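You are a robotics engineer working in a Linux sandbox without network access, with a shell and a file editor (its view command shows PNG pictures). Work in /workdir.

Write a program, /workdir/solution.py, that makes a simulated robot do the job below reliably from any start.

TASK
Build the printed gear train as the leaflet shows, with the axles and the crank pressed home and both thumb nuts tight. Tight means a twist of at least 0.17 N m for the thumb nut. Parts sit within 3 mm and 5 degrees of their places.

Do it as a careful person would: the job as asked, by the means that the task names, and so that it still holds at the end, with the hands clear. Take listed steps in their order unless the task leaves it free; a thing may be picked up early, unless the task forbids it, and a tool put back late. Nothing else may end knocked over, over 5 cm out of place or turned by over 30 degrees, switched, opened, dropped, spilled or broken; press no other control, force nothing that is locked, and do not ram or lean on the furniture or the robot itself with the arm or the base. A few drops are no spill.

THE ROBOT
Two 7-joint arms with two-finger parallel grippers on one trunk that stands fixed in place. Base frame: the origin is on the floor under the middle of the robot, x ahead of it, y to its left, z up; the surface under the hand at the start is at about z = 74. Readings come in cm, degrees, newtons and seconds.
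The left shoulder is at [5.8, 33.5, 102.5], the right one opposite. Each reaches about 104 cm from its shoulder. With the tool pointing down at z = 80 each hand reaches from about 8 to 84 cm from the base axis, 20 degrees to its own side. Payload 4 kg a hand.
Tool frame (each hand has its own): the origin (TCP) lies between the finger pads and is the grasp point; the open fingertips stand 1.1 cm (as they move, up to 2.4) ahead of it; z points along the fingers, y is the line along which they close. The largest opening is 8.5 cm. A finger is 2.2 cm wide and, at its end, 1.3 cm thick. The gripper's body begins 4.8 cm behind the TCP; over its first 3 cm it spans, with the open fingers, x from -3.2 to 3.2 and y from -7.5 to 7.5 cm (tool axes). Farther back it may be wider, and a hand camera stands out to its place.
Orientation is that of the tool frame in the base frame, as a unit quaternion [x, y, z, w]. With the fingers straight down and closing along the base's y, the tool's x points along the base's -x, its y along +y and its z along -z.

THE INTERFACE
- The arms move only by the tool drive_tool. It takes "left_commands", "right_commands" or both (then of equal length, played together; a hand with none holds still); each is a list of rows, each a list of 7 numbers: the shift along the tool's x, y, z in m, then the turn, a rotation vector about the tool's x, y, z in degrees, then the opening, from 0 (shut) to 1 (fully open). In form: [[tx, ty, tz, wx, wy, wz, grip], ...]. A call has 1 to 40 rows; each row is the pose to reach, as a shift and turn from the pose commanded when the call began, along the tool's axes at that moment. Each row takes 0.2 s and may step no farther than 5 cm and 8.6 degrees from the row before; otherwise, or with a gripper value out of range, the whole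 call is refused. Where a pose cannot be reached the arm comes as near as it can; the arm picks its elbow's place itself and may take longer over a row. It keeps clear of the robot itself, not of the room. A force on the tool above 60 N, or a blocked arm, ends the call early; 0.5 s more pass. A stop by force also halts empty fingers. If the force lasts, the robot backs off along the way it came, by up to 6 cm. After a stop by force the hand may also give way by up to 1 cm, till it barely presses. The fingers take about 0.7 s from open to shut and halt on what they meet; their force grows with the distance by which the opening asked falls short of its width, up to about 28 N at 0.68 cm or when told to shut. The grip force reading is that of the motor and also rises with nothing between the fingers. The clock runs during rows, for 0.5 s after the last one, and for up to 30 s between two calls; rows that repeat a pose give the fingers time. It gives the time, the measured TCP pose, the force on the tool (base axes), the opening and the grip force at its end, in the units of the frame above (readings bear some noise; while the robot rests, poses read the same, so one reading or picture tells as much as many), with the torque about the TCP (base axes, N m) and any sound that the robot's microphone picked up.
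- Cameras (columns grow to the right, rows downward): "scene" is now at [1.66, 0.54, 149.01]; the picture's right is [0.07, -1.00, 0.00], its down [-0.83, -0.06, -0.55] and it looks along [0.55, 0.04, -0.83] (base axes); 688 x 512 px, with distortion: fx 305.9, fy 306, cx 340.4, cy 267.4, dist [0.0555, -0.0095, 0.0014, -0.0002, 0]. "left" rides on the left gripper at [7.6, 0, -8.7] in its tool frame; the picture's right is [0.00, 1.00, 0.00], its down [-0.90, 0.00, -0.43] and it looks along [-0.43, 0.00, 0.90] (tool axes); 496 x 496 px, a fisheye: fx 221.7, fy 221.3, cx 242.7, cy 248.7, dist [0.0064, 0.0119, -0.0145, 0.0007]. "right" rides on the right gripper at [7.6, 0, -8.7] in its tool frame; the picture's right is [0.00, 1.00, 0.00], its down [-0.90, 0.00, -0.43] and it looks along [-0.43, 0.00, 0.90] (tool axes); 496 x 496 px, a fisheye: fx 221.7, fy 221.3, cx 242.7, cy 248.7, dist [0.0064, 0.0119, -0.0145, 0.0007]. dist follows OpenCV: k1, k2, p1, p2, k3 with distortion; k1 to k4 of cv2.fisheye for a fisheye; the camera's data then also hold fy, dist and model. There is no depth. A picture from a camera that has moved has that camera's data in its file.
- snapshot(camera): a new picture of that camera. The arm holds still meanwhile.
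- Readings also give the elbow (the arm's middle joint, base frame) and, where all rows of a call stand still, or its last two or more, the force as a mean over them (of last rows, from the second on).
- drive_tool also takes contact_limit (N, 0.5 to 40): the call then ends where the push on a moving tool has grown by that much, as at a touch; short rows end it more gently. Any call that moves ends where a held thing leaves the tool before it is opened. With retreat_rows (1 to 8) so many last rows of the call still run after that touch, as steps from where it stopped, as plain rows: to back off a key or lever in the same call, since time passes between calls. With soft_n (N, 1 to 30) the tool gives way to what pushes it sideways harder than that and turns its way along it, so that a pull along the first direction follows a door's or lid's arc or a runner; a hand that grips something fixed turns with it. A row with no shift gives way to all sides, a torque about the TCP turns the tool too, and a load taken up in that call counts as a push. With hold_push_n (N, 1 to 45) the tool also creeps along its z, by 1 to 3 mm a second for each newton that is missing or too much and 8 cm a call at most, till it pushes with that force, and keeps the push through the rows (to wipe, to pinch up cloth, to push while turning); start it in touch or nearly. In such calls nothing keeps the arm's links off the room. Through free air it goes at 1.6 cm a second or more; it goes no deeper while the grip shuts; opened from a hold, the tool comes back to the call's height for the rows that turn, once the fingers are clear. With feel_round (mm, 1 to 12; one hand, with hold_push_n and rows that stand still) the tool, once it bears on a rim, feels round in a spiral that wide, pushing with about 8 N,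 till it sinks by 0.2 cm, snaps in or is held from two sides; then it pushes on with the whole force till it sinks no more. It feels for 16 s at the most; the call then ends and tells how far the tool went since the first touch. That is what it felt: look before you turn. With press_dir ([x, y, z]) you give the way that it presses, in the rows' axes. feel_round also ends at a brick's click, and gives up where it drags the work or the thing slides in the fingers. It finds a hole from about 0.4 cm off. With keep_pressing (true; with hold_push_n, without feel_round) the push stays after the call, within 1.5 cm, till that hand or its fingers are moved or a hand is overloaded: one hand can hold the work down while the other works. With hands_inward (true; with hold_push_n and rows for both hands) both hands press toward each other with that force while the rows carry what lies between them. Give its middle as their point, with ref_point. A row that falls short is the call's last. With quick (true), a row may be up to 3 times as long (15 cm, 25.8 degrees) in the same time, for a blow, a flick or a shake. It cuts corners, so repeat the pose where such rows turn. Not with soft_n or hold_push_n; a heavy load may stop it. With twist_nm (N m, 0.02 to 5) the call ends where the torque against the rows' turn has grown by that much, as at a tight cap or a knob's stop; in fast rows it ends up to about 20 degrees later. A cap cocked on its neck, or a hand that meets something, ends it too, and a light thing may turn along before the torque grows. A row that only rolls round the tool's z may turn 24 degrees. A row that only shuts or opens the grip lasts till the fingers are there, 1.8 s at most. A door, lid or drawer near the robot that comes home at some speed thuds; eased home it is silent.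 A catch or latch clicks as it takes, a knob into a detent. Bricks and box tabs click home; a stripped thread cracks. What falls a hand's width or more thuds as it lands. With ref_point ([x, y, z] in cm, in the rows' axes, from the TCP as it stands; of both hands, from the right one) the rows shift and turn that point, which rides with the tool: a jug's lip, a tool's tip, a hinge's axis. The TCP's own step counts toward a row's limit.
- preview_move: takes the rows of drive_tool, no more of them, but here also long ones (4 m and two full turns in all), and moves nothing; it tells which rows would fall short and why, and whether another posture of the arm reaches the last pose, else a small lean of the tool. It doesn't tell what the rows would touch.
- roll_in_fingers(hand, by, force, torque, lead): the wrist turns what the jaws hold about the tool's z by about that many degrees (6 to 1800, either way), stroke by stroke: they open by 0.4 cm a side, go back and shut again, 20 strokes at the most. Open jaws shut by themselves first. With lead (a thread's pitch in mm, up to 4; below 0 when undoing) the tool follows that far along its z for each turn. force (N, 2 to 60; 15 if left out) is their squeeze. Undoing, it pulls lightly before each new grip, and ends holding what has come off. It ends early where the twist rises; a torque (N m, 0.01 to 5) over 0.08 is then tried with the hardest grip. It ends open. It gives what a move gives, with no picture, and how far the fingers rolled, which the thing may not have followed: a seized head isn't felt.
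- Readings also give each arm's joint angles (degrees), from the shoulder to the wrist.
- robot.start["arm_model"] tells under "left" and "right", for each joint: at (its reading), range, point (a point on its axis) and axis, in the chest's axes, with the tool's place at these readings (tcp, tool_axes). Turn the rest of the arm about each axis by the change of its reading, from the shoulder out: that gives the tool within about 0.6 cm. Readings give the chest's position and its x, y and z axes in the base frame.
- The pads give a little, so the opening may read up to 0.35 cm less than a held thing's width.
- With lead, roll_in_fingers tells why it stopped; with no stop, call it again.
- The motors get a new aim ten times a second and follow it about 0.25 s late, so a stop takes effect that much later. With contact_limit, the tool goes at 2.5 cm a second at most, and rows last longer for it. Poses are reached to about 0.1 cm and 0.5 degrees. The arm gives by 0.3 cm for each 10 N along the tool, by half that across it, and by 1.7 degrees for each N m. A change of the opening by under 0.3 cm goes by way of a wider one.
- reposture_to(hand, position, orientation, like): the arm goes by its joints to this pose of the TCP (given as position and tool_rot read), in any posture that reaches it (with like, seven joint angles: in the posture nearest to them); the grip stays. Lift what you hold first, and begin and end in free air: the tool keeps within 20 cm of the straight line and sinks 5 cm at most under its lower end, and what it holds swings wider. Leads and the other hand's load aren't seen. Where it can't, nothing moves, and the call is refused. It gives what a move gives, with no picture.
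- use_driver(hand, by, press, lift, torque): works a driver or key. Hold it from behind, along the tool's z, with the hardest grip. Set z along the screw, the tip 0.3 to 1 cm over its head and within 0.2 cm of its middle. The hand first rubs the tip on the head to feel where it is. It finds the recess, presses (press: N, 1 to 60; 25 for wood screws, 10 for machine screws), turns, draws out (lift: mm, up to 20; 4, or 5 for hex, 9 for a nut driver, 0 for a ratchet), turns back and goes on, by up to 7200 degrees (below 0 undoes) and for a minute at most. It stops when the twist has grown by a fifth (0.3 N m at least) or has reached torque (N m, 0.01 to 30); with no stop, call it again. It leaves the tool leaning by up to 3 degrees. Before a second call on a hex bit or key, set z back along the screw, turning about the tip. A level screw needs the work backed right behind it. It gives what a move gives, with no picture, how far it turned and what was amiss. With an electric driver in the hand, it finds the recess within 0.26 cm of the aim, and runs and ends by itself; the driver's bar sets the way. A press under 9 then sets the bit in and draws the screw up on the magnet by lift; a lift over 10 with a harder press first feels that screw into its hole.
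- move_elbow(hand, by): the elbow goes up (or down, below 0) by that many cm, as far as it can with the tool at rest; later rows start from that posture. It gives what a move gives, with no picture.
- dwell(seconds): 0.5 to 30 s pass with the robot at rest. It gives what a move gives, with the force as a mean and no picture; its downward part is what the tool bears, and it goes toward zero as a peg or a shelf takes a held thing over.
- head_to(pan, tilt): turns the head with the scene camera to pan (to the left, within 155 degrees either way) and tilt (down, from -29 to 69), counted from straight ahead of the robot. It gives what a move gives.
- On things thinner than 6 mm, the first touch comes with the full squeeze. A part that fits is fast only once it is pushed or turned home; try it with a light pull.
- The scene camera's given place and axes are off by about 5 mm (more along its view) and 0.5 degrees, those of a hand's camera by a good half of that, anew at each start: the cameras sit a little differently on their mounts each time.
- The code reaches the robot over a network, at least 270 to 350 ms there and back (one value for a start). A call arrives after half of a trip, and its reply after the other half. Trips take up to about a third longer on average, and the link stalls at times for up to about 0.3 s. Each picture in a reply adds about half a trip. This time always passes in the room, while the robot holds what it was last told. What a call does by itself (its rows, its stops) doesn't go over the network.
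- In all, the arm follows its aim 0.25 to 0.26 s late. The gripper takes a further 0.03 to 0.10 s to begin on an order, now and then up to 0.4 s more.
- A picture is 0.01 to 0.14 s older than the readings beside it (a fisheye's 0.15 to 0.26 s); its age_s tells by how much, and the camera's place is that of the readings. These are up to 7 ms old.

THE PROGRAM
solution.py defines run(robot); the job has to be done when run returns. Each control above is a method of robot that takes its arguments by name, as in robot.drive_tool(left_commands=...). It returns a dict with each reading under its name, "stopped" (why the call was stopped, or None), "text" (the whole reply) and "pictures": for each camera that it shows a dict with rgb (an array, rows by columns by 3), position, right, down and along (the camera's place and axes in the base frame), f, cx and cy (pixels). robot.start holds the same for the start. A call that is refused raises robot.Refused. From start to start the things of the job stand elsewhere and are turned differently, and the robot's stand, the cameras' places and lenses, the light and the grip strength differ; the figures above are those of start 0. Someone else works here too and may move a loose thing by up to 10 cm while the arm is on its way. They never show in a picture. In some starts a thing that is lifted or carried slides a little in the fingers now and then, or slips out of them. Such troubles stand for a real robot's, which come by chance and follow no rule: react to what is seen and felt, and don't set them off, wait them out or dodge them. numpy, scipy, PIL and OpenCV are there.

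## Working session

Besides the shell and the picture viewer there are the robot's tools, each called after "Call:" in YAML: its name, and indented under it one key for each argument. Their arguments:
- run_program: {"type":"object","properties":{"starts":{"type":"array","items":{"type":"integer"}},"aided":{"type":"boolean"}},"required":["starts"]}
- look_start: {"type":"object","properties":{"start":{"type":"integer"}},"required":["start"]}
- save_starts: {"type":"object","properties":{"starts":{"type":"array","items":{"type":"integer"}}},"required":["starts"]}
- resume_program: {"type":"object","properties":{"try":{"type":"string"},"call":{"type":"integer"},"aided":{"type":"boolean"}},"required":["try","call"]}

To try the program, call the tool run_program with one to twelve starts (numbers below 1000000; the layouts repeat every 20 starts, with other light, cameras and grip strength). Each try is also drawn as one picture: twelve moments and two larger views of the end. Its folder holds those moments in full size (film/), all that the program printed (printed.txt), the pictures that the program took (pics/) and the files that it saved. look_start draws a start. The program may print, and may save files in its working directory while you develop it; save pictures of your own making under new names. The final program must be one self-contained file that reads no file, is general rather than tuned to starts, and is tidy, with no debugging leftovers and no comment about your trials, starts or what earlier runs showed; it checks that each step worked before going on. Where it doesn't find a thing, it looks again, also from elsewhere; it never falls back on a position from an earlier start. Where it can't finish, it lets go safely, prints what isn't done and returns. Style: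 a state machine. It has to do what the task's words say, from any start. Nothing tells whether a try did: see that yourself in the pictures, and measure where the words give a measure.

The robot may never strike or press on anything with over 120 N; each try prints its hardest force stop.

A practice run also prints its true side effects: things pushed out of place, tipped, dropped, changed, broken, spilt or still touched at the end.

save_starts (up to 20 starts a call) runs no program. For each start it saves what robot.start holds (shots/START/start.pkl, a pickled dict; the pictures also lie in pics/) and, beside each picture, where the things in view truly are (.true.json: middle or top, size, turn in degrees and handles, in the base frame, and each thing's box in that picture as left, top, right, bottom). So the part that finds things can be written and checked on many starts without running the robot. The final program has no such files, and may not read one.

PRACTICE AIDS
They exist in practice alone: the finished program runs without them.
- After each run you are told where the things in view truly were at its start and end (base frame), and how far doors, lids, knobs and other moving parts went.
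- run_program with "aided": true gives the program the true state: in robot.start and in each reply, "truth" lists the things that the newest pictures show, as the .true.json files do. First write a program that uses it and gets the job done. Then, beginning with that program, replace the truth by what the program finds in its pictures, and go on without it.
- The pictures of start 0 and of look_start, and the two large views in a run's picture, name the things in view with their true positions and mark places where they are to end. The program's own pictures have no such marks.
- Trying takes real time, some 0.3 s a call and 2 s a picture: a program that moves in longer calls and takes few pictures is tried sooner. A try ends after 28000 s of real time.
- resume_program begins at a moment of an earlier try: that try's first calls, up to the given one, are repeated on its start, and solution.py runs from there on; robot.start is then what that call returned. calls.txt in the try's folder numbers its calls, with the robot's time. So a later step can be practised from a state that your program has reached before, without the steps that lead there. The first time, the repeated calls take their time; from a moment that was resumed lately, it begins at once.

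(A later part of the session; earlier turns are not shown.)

Call:
run_program:
  starts: [120,126,131,138,122,123,125,127,129,132,135,136]

```text
start 120: the program ran to its end; ended at 1555 s after 505 calls; force stops 0; side effects: none; picture: runs/022_start120/film.png
truly, at the start (base frame, cm): gear train base middle [42.8, 4.7, 77.9], turned -90.0 degrees; bridge pillar middle [64.8, 25.9, 75.9], turned -136.0 degrees; bridge pillar middle [50.4, 19.0, 75.9], turned 145.0 degrees; drive pinion middle [46.1, 36.4, 77.0], turned -116.0 degrees; double gear middle [41.1, -18.2, 74.9], turned 62.0 degrees; double gear middle [47.3, 27.4, 74.9], turned 69.0 degrees; gear spacer middle [40.8, -25.9, 74.4], turned 161.0 degrees; double gear middle [57.2, -28.8, 74.9], turned 100.0 degrees; gear spacer middle [39.3, 25.4, 74.9], turned 86.0 degrees; output gear middle [56.8, 27.5, 74.5], turned 66.0 degrees; gear spacer middle [50.4, -19.5, 75.3], turned 162.0 degrees; gear bridge middle [64.1, 3.6, 75.9], turned -91.0 degrees; steel axle middle [59.1, 16.7, 77.4], turned 89.0 degrees; steel axle middle [59.1, 13.1, 77.4], turned 89.0 degrees; steel axle middle [59.0, 9.5, 77.4], turned 89.0 degrees; steel axle middle [59.0, 5.9, 77.4], turned 89.0 degrees
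truly, at the end (base frame, cm): gear train base middle [42.7, 4.7, 77.9], turned -90.0 degrees; bridge pillar middle [42.6, 16.7, 77.9], turned -136.0 degrees; bridge pillar middle [42.8, -7.3, 77.9], turned 145.0 degrees; drive pinion middle [42.7, 12.2, 79.0], turned -140.0 degrees; double gear middle [42.7, 8.5, 76.9], turned 62.0 degrees; double gear middle [42.7, 4.7, 77.8], turned 70.0 degrees; double gear middle [42.8, 1.0, 78.7], turned 99.0 degrees; output gear middle [42.8, -2.8, 79.2], turned 52.0 degrees; gear bridge middle [42.7, 4.7, 80.2], turned -90.0 degrees; steel axle middle [42.7, 12.2, 77.9], turned 89.0 degrees; steel axle middle [42.7, 8.5, 77.9], turned 89.0 degrees; steel axle middle [42.7, 4.7, 77.9], turned 90.0 degrees; steel axle middle [42.8, 1.0, 77.9], turned 156.0 degrees; steel axle middle [42.8, -2.8, 77.9], turned 53.0 degrees; thumb nut middle [42.6, 16.7, 81.2], turned 61.0 degrees; thumb nut middle [42.8, -7.3, 81.2], turned -105.0 degrees
224s offer Setback: a part slipped out of the left hand.
387s offer Setback: a part slipped out of the right hand.
The gear train is built.

start 126: the program ran to its end; ended at 1484 s after 482 calls; force stops 0; side effects: none; picture: runs/022_start126/film.png
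truly, at the start (base frame, cm): gear train base middle [53.5, -11.9, 77.9], turned -96.0 degrees; bridge pillar middle [45.2, -14.0, 75.9], turned 72.0 degrees; bridge pillar middle [75.3, -4.4, 75.9], turned -130.0 degrees; drive pinion middle [43.3, -8.2, 77.0], turned 107.0 degrees; double gear middle [45.8, -34.3, 74.9], turned 162.0 degrees; double gear middle [47.7, 20.9, 74.9], turned 29.0 degrees; gear spacer middle [61.1, -35.7, 74.4], turned -61.0 degrees; double gear middle [48.9, -42.6, 74.9], turned 73.0 degrees; gear spacer middle [58.9, 6.2, 74.9], turned 124.0 degrees; output gear middle [63.3, 25.6, 74.5], turned -87.0 degrees; gear spacer middle [41.5, -46.8, 75.3], turned 157.0 degrees; gear bridge middle [69.8, -7.9, 75.9], turned -92.0 degrees; steel axle middle [65.0, 5.2, 77.4], turned 88.0 degrees; steel axle middle [64.9, 1.6, 77.4], turned 88.0 degrees; steel axle middle [64.8, -2.0, 77.4], turned 88.0 degrees; steel axle middle [64.7, -5.6, 77.4], turned 88.0 degrees
truly, at the end (base frame, cm): gear train base middle [53.4, -11.9, 77.9], turned -97.0 degrees; bridge pillar middle [52.0, -23.8, 77.9], turned 65.0 degrees; bridge pillar middle [54.8, 0.0, 77.9], turned -167.0 degrees; drive pinion middle [54.3, -4.4, 79.0], turned 92.0 degrees; double gear middle [53.8, -8.1, 76.9], turned 168.0 degrees; double gear middle [53.4, -11.8, 77.8], turned 22.0 degrees; double gear middle [53.0, -15.6, 78.7], turned 78.0 degrees; output gear middle [52.5, -19.3, 79.2], turned -94.0 degrees; gear bridge middle [53.4, -11.9, 80.2], turned -97.0 degrees; steel axle middle [54.3, -4.4, 77.9], turned 82.0 degrees; steel axle middle [53.8, -8.1, 77.9], turned 82.0 degrees; steel axle middle [53.4, -11.9, 77.9], turned 85.0 degrees; steel axle middle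 [53.0, -15.6, 77.9], turned 81.0 degrees; steel axle middle [52.5, -19.3, 77.9], turned 72.0 degrees; thumb nut middle [54.8, 0.1, 81.2], turned -99.0 degrees; thumb nut middle [52.0, -23.8, 81.2], turned -37.0 degrees
The gear train is built.

start 131: the program ran to its end; ended at 2143 s after 842 calls; force stops 0; side effects: none; picture: runs/022_start131/film.png
truly, at the start (base frame, cm): gear train base middle [36.0, -7.0, 77.9], turned -90.0 degrees; bridge pillar middle [46.5, -27.2, 75.9], turned 84.0 degrees; bridge pillar middle [43.0, -25.0, 75.9], turned -111.0 degrees; drive pinion middle [59.3, 16.5, 77.0], turned -161.0 degrees; double gear middle [33.9, -27.5, 74.9], turned 104.0 degrees; double gear middle [33.0, 15.6, 74.9], turned -61.0 degrees; gear spacer middle [54.3, -39.9, 74.4], turned 47.0 degrees; double gear middle [30.2, -36.1, 74.9], turned -170.0 degrees; gear spacer middle [28.9, 4.1, 74.9], turned -111.0 degrees; output gear middle [39.8, 28.1, 74.5], turned -2.0 degrees; gear spacer middle [43.3, -14.2, 75.3], turned -146.0 degrees; gear bridge middle [53.9, -7.0, 75.9], turned -90.0 degrees; steel axle middle [48.8, 6.0, 77.4], turned 90.0 degrees; steel axle middle [48.8, 2.4, 77.4], turned 90.0 degrees; steel axle middle [48.8, -1.2, 77.4], turned 90.0 degrees; steel axle middle [48.8, -4.8, 77.4], turned 90.0 degrees
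truly, at the end (base frame, cm): gear train base middle [36.0, -7.0, 77.9], turned -90.0 degrees; bridge pillar middle [36.0, -19.0, 77.9], turned 84.0 degrees; bridge pillar middle [36.0, 5.0, 77.9], turned -22.0 degrees; drive pinion middle [36.0, 0.5, 79.0], turned -161.0 degrees; double gear middle [36.0, -3.2, 76.9], turned 109.0 degrees; double gear middle [36.0, -6.9, 77.8], turned -47.0 degrees; double gear middle [36.0, -10.7, 78.7], turned -110.0 degrees; output gear middle [36.0, -14.4, 79.2], turned -9.0 degrees; gear spacer middle [36.0, -14.4, 77.3], turned 150.0 degrees; gear bridge middle [36.0, -7.0, 80.2], turned -90.0 degrees; thumb nut middle [65.7, 8.2, 74.6], turned 70.0 degrees; thumb nut middle [36.0, 5.0, 81.2], turned 146.0 degrees; hand crank middle [44.9, -1.3, 75.7], turned -77.0 degrees; filter housing middle [42.5, 44.9, 75.9], turned -90.0 degrees; steel ball middle [51.4, 52.5, 75.5], turned -90.0 degrees; filter lid middle [42.5, 37.0, 74.7], turned 90.0 degrees
631s check Setback: the output gear is not on its seat.
879s find_standing Setback: the thumb nut 1 cannot be looked at.
930s find_standing Setback: the thumb nut 1 cannot be looked at.
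1038s inspect Setback: the thumb nut 1 is not where it was taken to be.
1116s inspect Setback: the thumb nut 1 is not where it was taken to be.
1200s inspect Setback: the thumb nut 1 is not where it was taken to be.
1292s inspect Setback: the thumb nut 1 is not where it was taken to be.
1376s inspect Setback: the thumb nut 1 is not where it was taken to be.
1692s inspect Setback: the thumb nut 2 is not where it was taken to be.
1791s inspect Setback: the thumb nut 2 is not where it was taken to be.
1875s find_standing Setback: the thumb nut 2 has moved.
1932s inspect Setback: the thumb nut 2 cannot be looked at.
2038s inspect Setback: the thumb nut 2 is not where it was taken to be.
2133s inspect Setback: the thumb nut 2 is not where it was taken to be.
Not done: thumb nut 2, crank

start 138: the program ran to its end; ended at 1400 s after 452 calls; force stops 0; side effects: none; picture: runs/022_start138/film.png
truly, at the start (base frame, cm): gear train base middle [46.6, 0.1, 77.9], turned -99.0 degrees; bridge pillar middle [39.0, -27.3, 75.9], turned -40.0 degrees; bridge pillar middle [72.7, -3.2, 75.9], turned -91.0 degrees; drive pinion middle [42.7, 21.0, 77.0], turned -69.0 degrees; double gear middle [46.7, -25.2, 74.9], turned -77.0 degrees; double gear middle [57.5, 33.6, 74.9], turned 117.0 degrees; gear spacer middle [68.6, -20.7, 74.4], turned -127.0 degrees; double gear middle [54.9, -31.1, 74.9], turned -160.0 degrees; gear spacer middle [52.1, 19.2, 74.9], turned 12.0 degrees; output gear middle [61.2, 21.5, 74.5], turned 126.0 degrees; gear spacer middle [62.4, -22.2, 75.3], turned -31.0 degrees; gear bridge middle [63.9, -2.0, 75.9], turned -90.0 degrees; steel axle middle [58.8, 11.0, 77.4], turned 90.0 degrees; steel axle middle [58.8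, 7.4, 77.4], turned 90.0 degrees; steel axle middle [58.8, 3.8, 77.4], turned 90.0 degrees; steel axle middle [58.8, 0.2, 77.4], turned 90.0 degrees
truly, at the end (base frame, cm): gear train base middle [46.5, 0.1, 77.9], turned -99.0 degrees; bridge pillar middle [44.7, -11.7, 77.9], turned -49.0 degrees; bridge pillar middle [48.3, 12.0, 77.9], turned -10.0 degrees; drive pinion middle [47.7, 7.6, 79.0], turned -46.0 degrees; double gear middle [47.1, 3.8, 76.9], turned -90.0 degrees; double gear middle [46.5, 0.2, 77.8], turned 95.0 degrees; double gear middle [45.9, -3.6, 78.7], turned -143.0 degrees; output gear middle [45.4, -7.3, 79.2], turned 140.0 degrees; gear bridge middle [46.5, 0.2, 80.2], turned -98.0 degrees; steel axle middle [47.6, 7.6, 77.9], turned 82.0 degrees; steel axle middle [47.1, 3.9, 77.9], turned 88.0 degrees; steel axle middle [46.5, 0.1, 77.9], turned 81.0 degrees; steel axle middle [46.0, -3.6, 77.9], turned 84.0 degrees; steel axle middle [45.4, -7.3, 77.9], turned 89.0 degrees; thumb nut middle [48.3, 12.0, 81.2], turned -103.0 degrees; thumb nut middle [44.7, -11.7, 81.2], turned -56.0 degrees
The gear train is built.

start 122: the program ran to its end; ended at 1451 s after 486 calls; force stops 0; side effects: none; picture: runs/022_start122/film.png
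truly, at the start (base frame, cm): gear train base middle [41.1, -8.4, 77.9], turned -90.0 degrees; bridge pillar middle [36.2, -25.1, 75.9], turned 172.0 degrees; bridge pillar middle [62.6, -25.0, 75.9], turned -162.0 degrees; drive pinion middle [33.4, -7.4, 77.0], turned 96.0 degrees; double gear middle [32.8, -43.6, 74.9], turned -169.0 degrees; double gear middle [57.1, 12.2, 74.9], turned -66.0 degrees; gear spacer middle [53.5, -36.2, 74.4], turned 178.0 degrees; double gear middle [44.8, -33.4, 74.9], turned 166.0 degrees; gear spacer middle [31.8, -14.8, 74.9], turned 83.0 degrees; output gear middle [68.3, 9.1, 74.5], turned -169.0 degrees; gear spacer middle [43.3, -44.0, 75.3], turned -112.0 degrees; gear bridge middle [58.9, -12.0, 75.9], turned -90.0 degrees; steel axle middle [53.8, 1.0, 77.4], turned 90.0 degrees; steel axle middle [53.8, -2.6, 77.4], turned 90.0 degrees; steel axle middle [53.8, -6.2, 77.4], turned 90.0 degrees; steel axle middle [53.8, -9.8, 77.4], turned 90.0 degrees
truly, at the end (base frame, cm): gear train base middle [40.9, -8.4, 77.9], turned -90.0 degrees; bridge pillar middle [40.9, -20.4, 77.9], turned 172.0 degrees; bridge pillar middle [41.0, 3.5, 77.9], turned 123.0 degrees; drive pinion middle [41.0, -0.9, 79.0], turned 64.0 degrees; double gear middle [40.9, -4.7, 76.9], turned -150.0 degrees; double gear middle [41.0, -8.5, 77.8], turned -59.0 degrees; double gear middle [40.9, -12.2, 78.7], turned -179.0 degrees; output gear middle [40.9, -15.9, 79.2], turned -155.0 degrees; gear bridge middle [40.9, -8.5, 80.2], turned -90.0 degrees; steel axle middle [41.0, -0.9, 77.9], turned 79.0 degrees; steel axle middle [41.0, -4.7, 77.9], turned 73.0 degrees; steel axle middle [40.9, -8.4, 77.9], turned 75.0 degrees; steel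 axle middle [40.9, -12.2, 77.9], turned 90.0 degrees; steel axle middle [40.9, -15.9, 77.9], turned 99.0 degrees; thumb nut middle [41.0, 3.6, 81.2], turned 133.0 degrees; thumb nut middle [40.9, -20.4, 81.2], turned -129.0 degrees
501s check Setback: the yellow gear is not on its seat.
578s check Setback: the yellow gear is not on its seat.
The gear train is built.

start 123: the program ran to its end; ended at 1408 s after 457 calls; force stops 0; side effects: none; picture: runs/022_start123/film.png
truly, at the start (base frame, cm): gear train base middle [35.7, 9.1, 77.9], turned -89.0 degrees; bridge pillar middle [54.1, -14.5, 75.9], turned 173.0 degrees; bridge pillar middle [50.3, -11.3, 75.9], turned -137.0 degrees; drive pinion middle [44.2, 32.8, 77.0], turned 114.0 degrees; double gear middle [35.7, -16.9, 74.9], turned 51.0 degrees; double gear middle [33.6, 27.8, 74.9], turned 106.0 degrees; gear spacer middle [60.8, -20.4, 74.4], turned -76.0 degrees; double gear middle [34.1, -25.6, 74.9], turned 80.0 degrees; gear spacer middle [27.8, 13.5, 74.9], turned 1.0 degrees; output gear middle [41.9, 42.9, 74.5], turned -161.0 degrees; gear spacer middle [29.5, -14.3, 75.3], turned -98.0 degrees; gear bridge middle [54.4, 10.9, 75.9], turned -91.0 degrees; steel axle middle [49.5, 24.0, 77.4], turned 89.0 degrees; steel axle middle [49.4, 20.4, 77.4], turned 89.0 degrees; steel axle middle [49.4, 16.8, 77.4], turned 89.0 degrees; steel axle middle [49.4, 13.2, 77.4], turned 89.0 degrees
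truly, at the end (base frame, cm): gear train base middle [35.6, 9.0, 77.9], turned -89.0 degrees; bridge pillar middle [35.9, -3.0, 77.9], turned 174.0 degrees; bridge pillar middle [35.4, 21.0, 77.9], turned -136.0 degrees; drive pinion middle [35.5, 16.5, 79.0], turned 95.0 degrees; double gear middle [35.6, 12.8, 76.9], turned 36.0 degrees; double gear middle [35.6, 9.0, 77.8], turned 81.0 degrees; double gear middle [35.7, 5.3, 78.7], turned 79.0 degrees; output gear middle [35.9, 1.5, 79.2], turned 171.0 degrees; gear bridge middle [35.6, 9.0, 80.2], turned -89.0 degrees; steel axle middle [35.6, 12.8, 77.9], turned 91.0 degrees; steel axle middle [35.6, 9.0, 77.9], turned 98.0 degrees; steel axle middle [35.7, 5.3, 77.9], turned 94.0 degrees; steel axle middle [35.8, 1.5, 77.9], turned 91.0 degrees; thumb nut middle [35.3, 21.0, 81.2], turned 111.0 degrees; thumb nut middle [35.9, -2.9, 81.2], turned 52.0 degrees; hand crank middle [35.5, 15.2, 82.8], turned -90.0 degrees
523s find_standing Setback: the green gear has moved.
The gear train is built.

start 125: the program ran to its end; ended at 1368 s after 457 calls; force stops 0; side effects: none; picture: runs/022_start125/film.png
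truly, at the start (base frame, cm): gear train base middle [43.1, 5.9, 77.9], turned -98.0 degrees; bridge pillar middle [61.2, -19.4, 75.9], turned 176.0 degrees; bridge pillar middle [31.8, 5.3, 75.9], turned -109.0 degrees; drive pinion middle [64.1, 16.8, 77.0], turned 137.0 degrees; double gear middle [35.8, 24.9, 74.9], turned -176.0 degrees; double gear middle [51.0, 35.0, 74.9], turned -140.0 degrees; gear spacer middle [32.9, -11.6, 74.4], turned 57.0 degrees; double gear middle [53.8, -17.2, 74.9], turned -132.0 degrees; gear spacer middle [34.2, 32.1, 74.9], turned -141.0 degrees; output gear middle [59.6, 31.2, 74.5], turned -83.0 degrees; gear spacer middle [38.1, -17.4, 75.3], turned 2.0 degrees; gear bridge middle [58.9, 8.0, 75.9], turned -90.0 degrees; steel axle middle [53.8, 21.0, 77.4], turned 90.0 degrees; steel axle middle [53.8, 17.4, 77.4], turned 90.0 degrees; steel axle middle [53.8, 13.8, 77.4], turned 90.0 degrees; steel axle middle [53.8, 10.2, 77.4], turned 90.0 degrees
truly, at the end (base frame, cm): gear train base middle [43.0, 5.9, 77.9], turned -98.0 degrees; bridge pillar middle [41.4, -5.9, 77.9], turned 168.0 degrees; bridge pillar middle [44.6, 17.8, 77.9], turned -102.0 degrees; drive pinion middle [44.0, 13.4, 79.0], turned 133.0 degrees; double gear middle [43.5, 9.7, 76.9], turned -178.0 degrees; double gear middle [43.0, 5.9, 77.8], turned -163.0 degrees; double gear middle [42.5, 2.2, 78.7], turned -138.0 degrees; output gear middle [42.0, -1.5, 79.2], turned -132.0 degrees; gear bridge middle [43.0, 5.9, 80.2], turned -98.0 degrees; steel axle middle [44.0, 13.4, 77.9], turned 82.0 degrees; steel axle middle [43.5, 9.7, 77.9], turned 82.0 degrees; steel axle middle [43.0, 5.9, 77.9], turned 83.0 degrees; steel axle middle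 [42.5, 2.2, 77.9], turned 83.0 degrees; steel axle middle [42.0, -1.5, 77.9], turned 99.0 degrees; thumb nut middle [44.6, 17.8, 81.2], turned -102.0 degrees; thumb nut middle [41.4, -5.9, 81.2], turned -5.0 degrees
632s check Setback: the output gear is not on its seat.
The gear train is built.

start 127: the program ran to its end; ended at 1839 s after 616 calls; force stops 0; side effects: none; picture: runs/022_start127/film.png
truly, at the start (base frame, cm): gear train base middle [47.6, 1.3, 77.9], turned -83.0 degrees; bridge pillar middle [37.2, 1.9, 75.9], turned -24.0 degrees; bridge pillar middle [38.9, -9.3, 75.9], turned -114.0 degrees; drive pinion middle [58.2, 21.2, 77.0], turned 90.0 degrees; double gear middle [43.1, -20.0, 74.9], turned -37.0 degrees; double gear middle [42.3, 34.4, 74.9], turned -41.0 degrees; gear spacer middle [71.5, -31.7, 74.4], turned -26.0 degrees; double gear middle [54.5, -25.4, 74.9], turned -167.0 degrees; gear spacer middle [47.8, 18.1, 74.9], turned -107.0 degrees; output gear middle [43.9, 25.3, 74.5], turned 154.0 degrees; gear spacer middle [37.0, -5.4, 75.3], turned 177.0 degrees; gear bridge middle [63.4, -3.0, 75.9], turned -90.0 degrees; steel axle middle [58.2, 10.0, 77.4], turned 90.0 degrees; steel axle middle [58.3, 6.4, 77.4], turned 90.0 degrees; steel axle middle [58.3, 2.8, 77.4], turned 90.0 degrees; steel axle middle [58.3, -0.8, 77.4], turned 90.0 degrees
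truly, at the end (base frame, cm): gear train base middle [47.3, 1.1, 77.9], turned -83.0 degrees; bridge pillar middle [45.9, 13.1, 77.9], turned -3.0 degrees; bridge pillar middle [48.6, -10.7, 77.9], turned -122.0 degrees; drive pinion middle [46.4, 8.6, 79.0], turned 89.0 degrees; double gear middle [46.8, 4.9, 76.9], turned -61.0 degrees; double gear middle [47.3, 1.2, 77.8], turned -21.0 degrees; double gear middle [47.7, -2.6, 78.7], turned -152.0 degrees; output gear middle [48.1, -6.3, 79.2], turned -137.0 degrees; gear spacer middle [48.1, -6.3, 77.3], turned 174.0 degrees; gear bridge middle [47.2, 1.2, 80.2], turned -84.0 degrees; steel axle middle [46.4, 8.6, 77.9], turned 97.0 degrees; steel axle middle [46.8, 4.9, 77.9], turned 97.0 degrees; steel axle middle [47.3, 1.1, 77.9], turned -154.0 degrees; steel axle middle [47.7, -2.6, 77.9], turned 82.0 degrees; steel axle middle [48.1, -6.3, 77.9], turned 104.0 degrees; thumb nut middle [45.9, 13.1, 81.2], turned 146.0 degrees
179s offer Setback: a part slipped out of the left hand.
642s offer Setback: a part slipped out of the right hand.
851s check Setback: the green gear is not on its seat.
969s offer Setback: a part slipped out of the left hand.
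The gear train is built.

start 129: the program ran to its end; ended at 2546 s after 902 calls; force stops 0; side effects: none; picture: runs/022_start129/film.png
truly, at the start (base frame, cm): gear train base middle [36.9, -1.4, 77.9], turned -91.0 degrees; bridge pillar middle [66.0, -9.5, 75.9], turned 26.0 degrees; bridge pillar middle [60.7, -28.2, 75.9], turned -94.0 degrees; drive pinion middle [36.3, 24.5, 77.0], turned -124.0 degrees; double gear middle [37.9, -25.8, 74.9], turned -59.0 degrees; double gear middle [39.1, 32.7, 74.9], turned 122.0 degrees; gear spacer middle [43.7, -34.0, 74.4], turned -58.0 degrees; double gear middle [50.3, -24.7, 74.9], turned -171.0 degrees; gear spacer middle [36.0, 17.5, 74.9], turned -168.0 degrees; output gear middle [57.7, 29.1, 74.5], turned -68.0 degrees; gear spacer middle [48.3, -34.2, 75.3], turned 125.0 degrees; gear bridge middle [59.2, -1.4, 75.9], turned -89.0 degrees; steel axle middle [53.9, 11.5, 77.4], turned 91.0 degrees; steel axle middle [54.0, 7.9, 77.4], turned 91.0 degrees; steel axle middle [54.0, 4.3, 77.4], turned 91.0 degrees; steel axle middle [54.1, 0.7, 77.4], turned 91.0 degrees
truly, at the end (base frame, cm): gear train base middle [36.9, -1.4, 77.9], turned -91.0 degrees; bridge pillar middle [37.2, 10.6, 77.9], turned 45.0 degrees; bridge pillar middle [36.5, -13.4, 77.9], turned -96.0 degrees; drive pinion middle [37.1, 6.1, 79.0], turned -123.0 degrees; double gear middle [37.0, 2.3, 76.9], turned -57.0 degrees; double gear middle [36.9, -1.4, 77.8], turned 106.0 degrees; double gear middle [36.8, -5.2, 78.7], turned -170.0 degrees; output gear middle [36.7, -8.9, 79.2], turned -69.0 degrees; gear bridge middle [36.8, -1.4, 80.2], turned -92.0 degrees; thumb nut middle [37.2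, 10.6, 81.2], turned 160.0 degrees; thumb nut middle [36.6, -13.4, 81.2], turned 96.0 degrees; hand crank middle [37.0, 4.8, 82.8], turned -91.0 degrees; filter housing middle [47.5, 49.9, 75.9], turned -90.0 degrees; filter lid middle [47.5, 42.0, 74.7], turned 90.0 degrees; bed carriage middle [44.5, -49.2, 75.1], turned -90.0 degrees; hub adapter middle [38.0, 50.5, 75.1], turned -90.0 degrees
629s offer Setback: a part slipped out of the right hand.
1379s screw Setback: the thumb nut 2 does not run down.
1403s inspect Setback: the thumb nut 2 is not where it was taken to be.
1517s inspect Setback: the thumb nut 2 is not where it was taken to be.
1633s inspect Setback: the thumb nut 2 is not where it was taken to be.
1754s inspect Setback: the thumb nut 2 is not where it was taken to be.
1866s inspect Setback: the thumb nut 2 is not where it was taken to be.
1982s inspect Setback: the thumb nut 2 is not where it was taken to be.
2097s inspect Setback: the thumb nut 2 is not where it was taken to be.
2228s inspect Setback: the thumb nut 2 is not where it was taken to be.
2347s inspect Setback: the thumb nut 2 is not where it was taken to be.
The gear train is built.

start 132: the program ran to its end; ended at 1259 s after 411 calls; force stops 0; side effects: none; picture: runs/022_start132/film.png
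truly, at the start (base frame, cm): gear train base middle [42.2, -6.1, 77.9], turned -85.0 degrees; bridge pillar middle [63.9, 7.5, 75.9], turned 158.0 degrees; bridge pillar middle [59.5, -24.4, 75.9], turned -149.0 degrees; drive pinion middle [67.2, 2.9, 77.0], turned -100.0 degrees; double gear middle [34.5, -30.8, 74.9], turned 29.0 degrees; double gear middle [36.9, 26.2, 74.9], turned 163.0 degrees; gear spacer middle [33.6, -39.5, 74.4], turned 65.0 degrees; double gear middle [52.1, -28.0, 74.9], turned 67.0 degrees; gear spacer middle [34.7, 14.1, 74.9], turned -150.0 degrees; output gear middle [52.3, 28.9, 74.5], turned 139.0 degrees; gear spacer middle [60.1, -33.7, 75.3], turned 122.0 degrees; gear bridge middle [57.6, -4.0, 75.9], turned -88.0 degrees; steel axle middle [52.1, 8.8, 77.4], turned 92.0 degrees; steel axle middle [52.2, 5.2, 77.4], turned 92.0 degrees; steel axle middle [52.3, 1.6, 77.4], turned 92.0 degrees; steel axle middle [52.4, -2.0, 77.4], turned 92.0 degrees
truly, at the end (base frame, cm): gear train base middle [42.2, -6.1, 77.9], turned -85.0 degrees; bridge pillar middle [41.2, 5.9, 77.9], turned 163.0 degrees; bridge pillar middle [43.2, -18.1, 77.9], turned -145.0 degrees; drive pinion middle [41.6, 1.3, 79.0], turned -97.0 degrees; double gear middle [41.9, -2.4, 76.9], turned 30.0 degrees; double gear middle [42.2, -6.1, 77.8], turned 162.0 degrees; double gear middle [42.5, -9.8, 78.7], turned 79.0 degrees; output gear middle [42.9, -13.6, 79.2], turned 141.0 degrees; gear bridge middle [42.2, -6.1, 80.2], turned -85.0 degrees; steel axle middle [41.9, -2.4, 77.9], turned 98.0 degrees; steel axle middle [42.2, -6.1, 77.9], turned 83.0 degrees; steel axle middle [42.5, -9.8, 77.9], turned 98.0 degrees; steel axle middle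 [42.9, -13.6, 77.9], turned 81.0 degrees; thumb nut middle [41.1, 5.8, 81.2], turned 64.0 degrees; thumb nut middle [43.3, -18.1, 81.2], turned -26.0 degrees; hand crank middle [41.7, 0.1, 82.8], turned -85.0 degrees
The gear train is built.

start 135: the program ran to its end; ended at 1277 s after 404 calls; force stops 0; side effects: none; picture: runs/022_start135/film.png
truly, at the start (base frame, cm): gear train base middle [44.2, 4.4, 77.9], turned -90.0 degrees; bridge pillar middle [35.8, 0.7, 75.9], turned 156.0 degrees; bridge pillar middle [44.9, -21.8, 75.9], turned -55.0 degrees; drive pinion middle [68.0, 18.7, 77.0], turned -101.0 degrees; double gear middle [33.4, -6.0, 74.9], turned -165.0 degrees; double gear middle [42.8, 34.6, 74.9], turned -109.0 degrees; gear spacer middle [42.8, -17.1, 74.4], turned -9.0 degrees; double gear middle [50.8, -27.7, 74.9], turned 15.0 degrees; gear spacer middle [34.0, 20.2, 74.9], turned 47.0 degrees; output gear middle [42.0, 24.0, 74.5], turned 151.0 degrees; gear spacer middle [35.0, -30.0, 75.3], turned -179.0 degrees; gear bridge middle [58.4, -3.0, 75.9], turned -93.0 degrees; steel axle middle [53.9, 10.2, 77.4], turned 87.0 degrees; steel axle middle [53.8, 6.6, 77.4], turned 87.0 degrees; steel axle middle [53.6, 3.0, 77.4], turned 87.0 degrees; steel axle middle [53.4, -0.6, 77.4], turned 87.0 degrees
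truly, at the end (base frame, cm): gear train base middle [44.1, 4.4, 77.9], turned -90.0 degrees; bridge pillar middle [44.1, 16.4, 77.9], turned 171.0 degrees; bridge pillar middle [44.2, -7.6, 77.9], turned -54.0 degrees; drive pinion middle [44.1, 11.9, 79.0], turned -86.0 degrees; double gear middle [44.1, 8.2, 76.9], turned -127.0 degrees; double gear middle [44.1, 4.4, 77.8], turned -124.0 degrees; double gear middle [44.2, 0.7, 78.7], turned 19.0 degrees; output gear middle [44.2, -3.1, 79.2], turned 160.0 degrees; gear bridge middle [44.1, 4.4, 80.2], turned -90.0 degrees; steel axle middle [44.1, 11.9, 78.0], turned 88.0 degrees; steel axle middle [44.1, 8.2, 77.9], turned 103.0 degrees; steel axle middle [44.1, 4.4, 77.9], turned 106.0 degrees; steel axle middle [44.2, 0.7, 77.9], turned 104.0 degrees; steel axle middle [44.2, -3.1, 77.9], turned 75.0 degrees; thumb nut middle [44.1, 16.4, 81.2], turned 43.0 degrees; thumb nut middle [44.2, -7.6, 81.2], turned -165.0 degrees
The gear train is built.

start 136: the program ran to its end; ended at 1703 s after 562 calls; force stops 0; side effects: none; picture: runs/022_start136/film.png
truly, at the start (base frame, cm): gear train base middle [35.9, -7.6, 77.9], turned -91.0 degrees; bridge pillar middle [43.8, -2.8, 75.9], turned -125.0 degrees; bridge pillar middle [36.9, -41.8, 75.9], turned -100.0 degrees; drive pinion middle [28.0, 1.9, 77.0], turned -164.0 degrees; double gear middle [29.3, -34.8, 74.9], turned 25.0 degrees; double gear middle [48.5, 22.2, 74.9], turned -169.0 degrees; gear spacer middle [60.2, -8.0, 74.4], turned -82.0 degrees; double gear middle [39.9, -29.8, 74.9], turned 19.0 degrees; gear spacer middle [30.2, 9.9, 74.9], turned 70.0 degrees; output gear middle [37.3, 17.4,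 74.5], turned 100.0 degrees; gear spacer middle [27.9, -4.3, 75.3], turned -47.0 degrees; gear bridge middle [54.8, -10.0, 75.9], turned -88.0 degrees; steel axle middle [49.3, 2.8, 77.4], turned 92.0 degrees; steel axle middle [49.4, -0.8, 77.4], turned 92.0 degrees; steel axle middle [49.5, -4.4, 77.4], turned 92.0 degrees; steel axle middle [49.7, -8.0, 77.4], turned 92.0 degrees
truly, at the end (base frame, cm): gear train base middle [35.8, -7.7, 77.9], turned -91.0 degrees; bridge pillar middle [35.9, 4.3, 77.9], turned -112.0 degrees; bridge pillar middle [35.6, -19.6, 77.9], turned -86.0 degrees; drive pinion middle [35.9, -0.2, 79.0], turned -124.0 degrees; double gear middle [35.8, -3.9, 76.9], turned 88.0 degrees; double gear middle [35.8, -7.6, 77.8], turned 179.0 degrees; double gear middle [35.7, -11.4, 78.7], turned 28.0 degrees; output gear middle [35.7, -15.2, 79.2], turned 67.0 degrees; gear bridge middle [35.7, -7.7, 80.2], turned -91.0 degrees; steel axle middle [35.9, -0.2, 77.9], turned 108.0 degrees; steel axle middle [35.8, -3.9, 77.9], turned 77.0 degrees; steel axle middle [35.8, -7.7, 77.9], turned 81.0 degrees; steel axle middle [35.7, -11.4, 77.9], turned 79.0 degrees; steel axle middle [35.7, -15.2, 78.0], turned 109.0 degrees; thumb nut middle [35.9, 4.3, 81.2], turned -11.0 degrees; thumb nut middle [35.6, -19.7, 81.2], turned -10.0 degrees
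294s find_standing Setback: the green spacer has moved.
738s check Setback: the green gear is not on its seat.
The gear train is built.
```

```bash
cd /workdir && cat lg.sh && ./lg.sh 022_start131 840 1400 200 | grep -v "  [lr] [0-9]" | head -150
```

```text
#!/bin/bash
# lg.sh RUN [from-time] [to-time] [width]
d=$(ls -d runs/$1* | head -1)
sed -E "s/  +/ /g; s/\[ /[/g; s/ q \[[^]]*\]//; s/[a-z]* tool \(row[^)]*\): //; s/the force on the tool changed by as much as was asked[^[]*/TOUCH /; s/it sank and bears again[^[]*/SANK /; s/the (left|right) tool went since the first touch: //; s/'contact_limit'/cl/; s/'hold_push_n'/push/; s/'feel_round'/feel/" $d/log.txt | awk -v a=${2:-0} -v b=${3:-99999} '($1+0)>=a && ($1+0)<=b' | cut -c1-${4:-260}
 843.0 r 40 [35.99 -6.94 82.98] F [0.6 0.7 6.8] M [-0.2 -0.01 0.01] w 2.21 
 845.2 r 7 [35.92 -7. 83.45] F [0.2 0.1 -0.3] M [0. -0.03 0. ] w 2.21 
 847.5 r 20 {cl: 3} [35.98 -6.99 83.01] F [0.1 0.1 0.2] M [-0.02 0. 0.01] w 2.21 stopped in row 7 (right hand): TOUCH 
 856.4 r 40 [35.93 -7.01 82.59] F [1.1 1. -0.2] M [0.03 -0.02 -0.02] w 2.21 
 858.0 r 10 {cl: 3} [35.94 -6.99 82.49] F [0.4 -0.2 -0.1] M [0.02 0. -0.02] w 2.21 stopped in row 4 (right hand): TOUCH 
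 867.0 r 40 [35.94 -6.92 82.26] F [1.5 -0.6 0. ] M [0.02 0. 0.2 ] w 2.21 
 869.0 r 6 [35.99 -6.98 82.76] F [0.6 -0.4 -0.2] M [0.01 -0.04 0.08] w 2.21 
 872.2 r 12 {cl: 3} [35.95 -7. 82.12] F [0.2 -0.6 0.9] M [0.16 0. 0.06] w 2.21 stopped in row 12 (right hand): TOUCH 
 872.2 GAP lay_bridge bridge 0.09
 872.2 == check bridge
 873.7 r 2 [35.95 -6.99 82.11] F [0.4 -0.8 -0.1] M [-0.02 0. -0.02] w 3.26 
 875.2 r 3 [35.89 -6.96 86.06] F [0.4 -0.2 0. ] M [0.05 -0.01 0. ] w 3.26 
 875.2 snap 84 right check bridge
 875.2 CHECK bridge [0.08 142. ]
 875.2 == choose bridge
 875.2 == find thumb nut 1
 879.4 r 12 [45.98 -45.92 97.79] F [0.3 0.5 -0.7] M [0.01 -0.01 -0.03] w 3.26 
 879.4 == find_standing thumb nut 1
 879.4 !! TROUBLE Absent the thumb nut 1 cannot be looked at
 879.4 found [65.69 8.21 74.6 ] 0.0 0.0 true None
 879.4 == recover thumb nut 1
 880.6 l 2 [45.92 46.03 98.04] F [-0.1 1.1 -0.1] M [0.03 -0.02 -0.01] w 8.47 
 880.6 == survey thumb nut 1
 882.5 l 5 [45.02 30. 96.02] F [-0.1 0.5 0.6] M [-0.03 -0.01 0. ] w 8.47 
 882.5 snap 85 left survey thumb nut 1
 885.4 l 7 [44.9 6.95 95.81] F [-0.2 -0.4 -0.1] M [-0.03 0. 0. ] w 8.47 
 885.4 snap 86 left survey thumb nut 1
 889.1 l 11 [46. 46.21 98.05] F [1.5 -0.3 -0.1] M [0.01 0.03 0. ] w 8.47 
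 891.2 r 6 [45.09 -29.93 95.96] F [1.3 -0.3 -0.2] M [0.01 0.01 0.02] w 8.49 
 891.2 snap 87 right survey thumb nut 1
 894.0 r 7 [45.06 -7.05 95.89] F [-0.5 -0.3 -0.4] M [0. 0.03 0.01] w 8.49 
 894.0 snap 88 right survey thumb nut 1
 897.4 r 7 [57.18 -30.04 95.98] F [0.1 0.3 -0.4] M [0. 0. 0.] w 8.49 
 897.4 snap 89 right survey thumb nut 1
 900.4 r 7 [57. -7.02 95.93] F [0.2 0.2 0.9] M [-0.01 0.01 0.04] w 8.49 
 900.4 snap 90 right survey thumb nut 1
 903.0 r 6 [43.07 -9.61 88.94] F [-0.4 -0.3 -0.3] M [-0.01 -0.01 0.03] w 8.49 
 903.0 snap 91 right survey thumb nut 1
 908.4 r 20 [30.19 -4.84 89.13] F [0.5 0. 0.4] M [0.01 0.02 0. ] w 8.49 
 909.9 r 3 [28.88 -4.36 89.04] F [-0.2 0. 0.1] M [0.02 0.01 0.07] w 8.49 
 909.9 snap 92 right survey thumb nut 1
 915.6 r 22 [46.1 -45.98 98.2 ] F [0.2 -0.2 0.1] M [0.01 -0.03 -0.01] w 8.49 
 917.9 l 6 [57.12 29.92 95.97] F [0.9 0. 0.2] M [0.01 0. 0.02] w 8.47 
 917.9 snap 93 left survey thumb nut 1
 920.9 l 7 [56.95 6.87 96.07] F [-0.5 0. 0.3] M [0. -0.03 0.02] w 8.47 
 920.9 snap 94 left survey thumb nut 1
 923.5 l 6 [43.12 -4.35 88.95] F [-0.8 -0.5 0.1] M [-0.01 0. -0.03] w 8.47 
 923.5 snap 95 left survey thumb nut 1
 928.9 l 20 [30.21 -9. 89.03] F [0.4 -0.7 -0.6] M [-0.03 0. -0.02] w 8.47 
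 930.4 l 3 [28.94 -9.5 89.05] F [-0.6 1.1 0.4] M [-0.01 0. 0.02] w 8.47 
 930.4 snap 96 left survey thumb nut 1
 930.4 base (array([35.98, -6.99, 74. ]), -90.05) mounts [-0.091 0.022 -0.232 0.093 0.047 -0.217] [0.102 -0.006 0.035 0.13 0.029 0.254] [0.07 0.05 0. ]
 930.4 LOOSE thumb nut 1 [65.69 8.22 74.6 ] 0 0 0.89
 930.4 LOOSE thumb nut 2 [41.93 -29.33 74.6 ] 0 0 0.65
 930.4 LOOSE crank [45.03 -0.06 75. ] 0 -84 0.79
 930.4 cpu 14.6
 930.4 == choose thumb nut 1
 930.4 == find thumb nut 1
 930.4 == find_standing thumb nut 1
 930.4 !! TROUBLE Absent the thumb nut 1 cannot be looked at
 930.4 found [65.69 8.22 74.6 ] 0.0 0.0 true None
 930.4 == recover thumb nut 1
 944.8 l 2 [28.95 -9.51 89.05] F [-0.8 -1.1 -0.3] M [0. 0.02 0.03] w 8.47 
 944.8 == survey thumb nut 1
 949.9 l 21 [43.61 35.66 88.97] F [-0.8 0. 0.3] M [-0.05 -0.02 -0.01] w 8.47 
 951.5 l 4 [45.01 39.94 96.11] F [-0.4 0.1 -0.5] M [0. 0.01 0.01] w 8.47 
 951.5 snap 97 left survey thumb nut 1
 954.4 l 7 [45.07 16.97 95.9 ] F [-0.5 -0.2 0.9] M [-0.01 0. 0.05] w 8.47 
 954.4 snap 98 left survey thumb nut 1
 957.7 l 9 [46.04 45.94 98.01] F [0.5 0.3 0.4] M [0.01 -0.01 -0.03] w 8.47 
 959.7 r 6 [45.05 -39.99 96.08] F [-0.4 -0.5 0.2] M [0.04 0. -0.02] w 8.49 
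 959.7 snap 99 right survey thumb nut 1
 962.9 r 7 [44.91 -16.86 95.88] F [-0.6 -0.3 0. ] M [0.01 0. -0.02] w 8.49 
 962.9 snap 100 right survey thumb nut 1
 967.1 r 7 [57.14 -40.03 96.08] F [0. -0.2 -0.8] M [-0.02 -0.01 -0.02] w 8.49 
 967.1 snap 101 right survey thumb nut 1
 970.6 r 7 [57.01 -17. 96.02] F [0. -0.4 0.8] M [-0.04 0.01 -0.01] w 8.49 
 970.6 snap 102 right survey thumb nut 1
 973.1 r 6 [43.03 -9.52 89.05] F [0.3 0.1 0.2] M [0.01 0.06 -0.01] w 8.49 
 973.1 snap 103 right survey thumb nut 1
 978.6 r 20 [30.15 -4.93 89. ] F [-0.1 0.1 -0.4] M [0.02 0.02 -0.01] w 8.49 
 980.1 r 3 [28.89 -4.41 88.98] F [-0.7 -0.4 -0.2] M [0.02 -0.01 0.01] w 8.49 
 980.1 snap 104 right survey thumb nut 1
 985.9 r 22 [46.03 -46.06 98.12] F [0. -0.2 -0.2] M [0.02 0.01 0.05] w 8.49 
 988.0 l 6 [56.98 39.98 95.9 ] F [0. 0. 0.4] M [0.01 -0.01 -0.01] w 8.47 
 988.0 snap 105 left survey thumb nut 1
 990.8 l 7 [57.02 17.07 96.1 ] F [0.3 0.6 -0.3] M [0. 0. 0.02] w 8.47 
 990.8 snap 106 left survey thumb nut 1
 993.9 l 8 [43.24 -4.52 88.86] F [0.7 -0.7 0.2] M [-0.03 -0.02 0.01] w 8.47 
 993.9 snap 107 left survey thumb nut 1
 999.5 l 20 [30.08 -9.09 88.92] F [0. 0.3 -0.1] M [0.07 -0.01 0.02] w 8.47 
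1000.9 l 3 [28.84 -9.61 89.03] F [-0.1 0.1 0.3] M [-0.01 -0.02 0.02] w 8.47 
1000.9 snap 108 left survey thumb nut 1
1000.9 base (array([35.98, -6.96, 74. ]), -90.09) mounts [-0.091 0.022 -0.232 0.093 0.047 -0.217] [0.102 -0.006 0.035 0.13 0.029 0.254] [0.07 0.05 0. ]
1000.9 LOOSE thumb nut 1 [19.87 -11.25 75.14] 90 -159 0.87
1000.9 LOOSE thumb nut 2 [41.91 -29.39 74.6 ] 0 0 0.55
1000.9 LOOSE crank [45.06 -0.1 75. ] 0 -91 0.86
1000.9 cpu 15.4
1000.9 == choose thumb nut 1
1000.9 == find thumb nut 1
1020.3 l 22 [46.01 46.07 98.06] F [0.5 0. 0.3] M [0. 0.03 0.01] w 8.47 
1020.3 == inspect thumb nut 1
1025.4 r 21 [10.26 -12.93 86. ] F [-0.1 -0.1 0.2] M [0.02 -0.02 -0.02] w 3.68 
1025.4 snap 109 right inspect thumb nut 1
1028.7 r 5 [23.58 -11.79 85.94] F [0.2 0.2 0.2] M [0. 0.01 -0.02] w 8.51 
1028.7 snap 110 right inspect thumb nut 1
1033.3 r 15 [20.53 -7.39 85.99] F [0.1 0.4 -0.3] M [-0.02 -0.01 0.01] w 8.51 
1033.3 snap 111 right inspect thumb nut 1
1037.8 r 15 [16.17 -10.49 86.06] F [-0.2 0.6 -1. ] M [0. -0.02 -0.02] w 8.51 
1037.8 snap 112 right inspect thumb nut 1
1037.8 !! TROUBLE Absent the thumb nut 1 is not where it was taken to be
1037.8 found [19.87 -11.25 75.14] 90.0 -159.1 true None
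1037.8 == recover thumb nut 1
1040.2 r 2 [16.17 -10.48 86.06] F [-0.5 0.6 -0.2] M [0.01 -0.01 0.02] w 8.51 
1040.2 == survey thumb nut 1
1043.5 r 12 [44.9 -35.1 95.96] F [1. 0.2 0. ] M [0.05 -0.02 -0.03] w 8.51 
1043.5 snap 113 right survey thumb nut 1
1046.5 r 7 [45.06 -12.04 96.01] F [-0.3 -0.2 0.3] M [0.01 0.02 0. ] w 8.51 
1046.5 snap 114 right survey thumb nut 1
1049.9 r 10 [45.97 -46.05 97.82] F [-0.3 -0.1 0.6] M [-0.02 0.02 0. ] w 8.51 
1052.0 l 6 [45.02 35.01 96.08] F [1.2 -0.8 0. ] M [0.02 0.02 -0.02] w 8.47 
1052.0 snap 115 left survey thumb nut 1
1054.8 l 7 [44.97 11.99 96.01] F [1.1 0.3 0.1] M [0. 0.04 0. ] w 8.47 
1054.8 snap 116 left survey thumb nut 1
1058.6 l 7 [57.04 35.01 95.93] F [0. -0.5 -0.2] M [0. -0.03 -0.03] w 8.47 
1058.6 snap 117 left survey thumb nut 1
1061.7 l 7 [57. 11.89 95.97] F [-0.4 -0.9 -0.5] M [0. -0.01 -0.01] w 8.47 
1061.7 snap 118 left survey thumb nut 1
1064.7 l 7 [43.14 -4.26 88.93] F [-0.9 0.1 0.5] M [-0.01 0.03 -0.01] w 8.47 
1064.7 snap 119 left survey thumb nut 1
1070.1 l 20 [30.2 -9.02 88.98] F [-0.7 0.5 0.2] M [-0.03 0. -0.02] w 8.47 
1071.5 l 3 [28.87 -9.58 88.93] F [0.1 1.3 -0.3] M [0.02 0.06 -0.01] w 8.47 
1071.5 snap 120 left survey thumb nut 1
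1077.4 l 22 [45.8 46.04 98.15] F [0.5 -0.1 0.7] M [0.02 0. 0.01] w 8.47 
1080.3 r 6 [57.05 -35.07 95.83] F [-0.4 0. -0.1] M [0. -0.01 -0.01] w 8.51 
1080.3 snap 121 right survey thumb nut 1
1083.1 r 7 [56.98 -12.02 95.97] F [-0.3 0.9 0. ] M [0. 0.02 -0.01] w 8.51 
1083.1 snap 122 right survey thumb nut 1
1086.4 r 6 [43.17 -9.46 89.11] F [-0.2 0.1 -0.4] M [0.01 -0.04 0.02] w 8.51 
1086.4 snap 123 right survey thumb nut 1
1091.8 r 20 [30.15 -4.79 89.07] F [-0.3 -0.1 0.4] M [0.01 -0.04 0.03] w 8.51 
1093.3 r 3 [28.87 -4.35 89.03] F [0.3 -0.3 -0.1] M [0. -0.04 0. ] w 8.51 
1093.3 snap 124 right survey thumb nut 1
1093.3 base (array([35.98, -6.96, 74. ]), -90.1) mounts [-0.091 0.022 -0.232 0.093 0.047 -0.217] [0.102 -0.006 0.035 0.13 0.029 0.254] [0.07 0.05 0. ]
1093.3 LOOSE thumb nut 1 [19.88 -14.2 75.14] 90 0 0.87
1093.3 LOOSE thumb nut 2 [41.92 -29.36 74.6 ] 0 0 0.56
1093.3 LOOSE crank [45.07 -0.06 75. ] 0 -91 0.86
1093.3 cpu 11.2
1093.3 == choose thumb nut 1
1093.3 == find thumb nut 1
```

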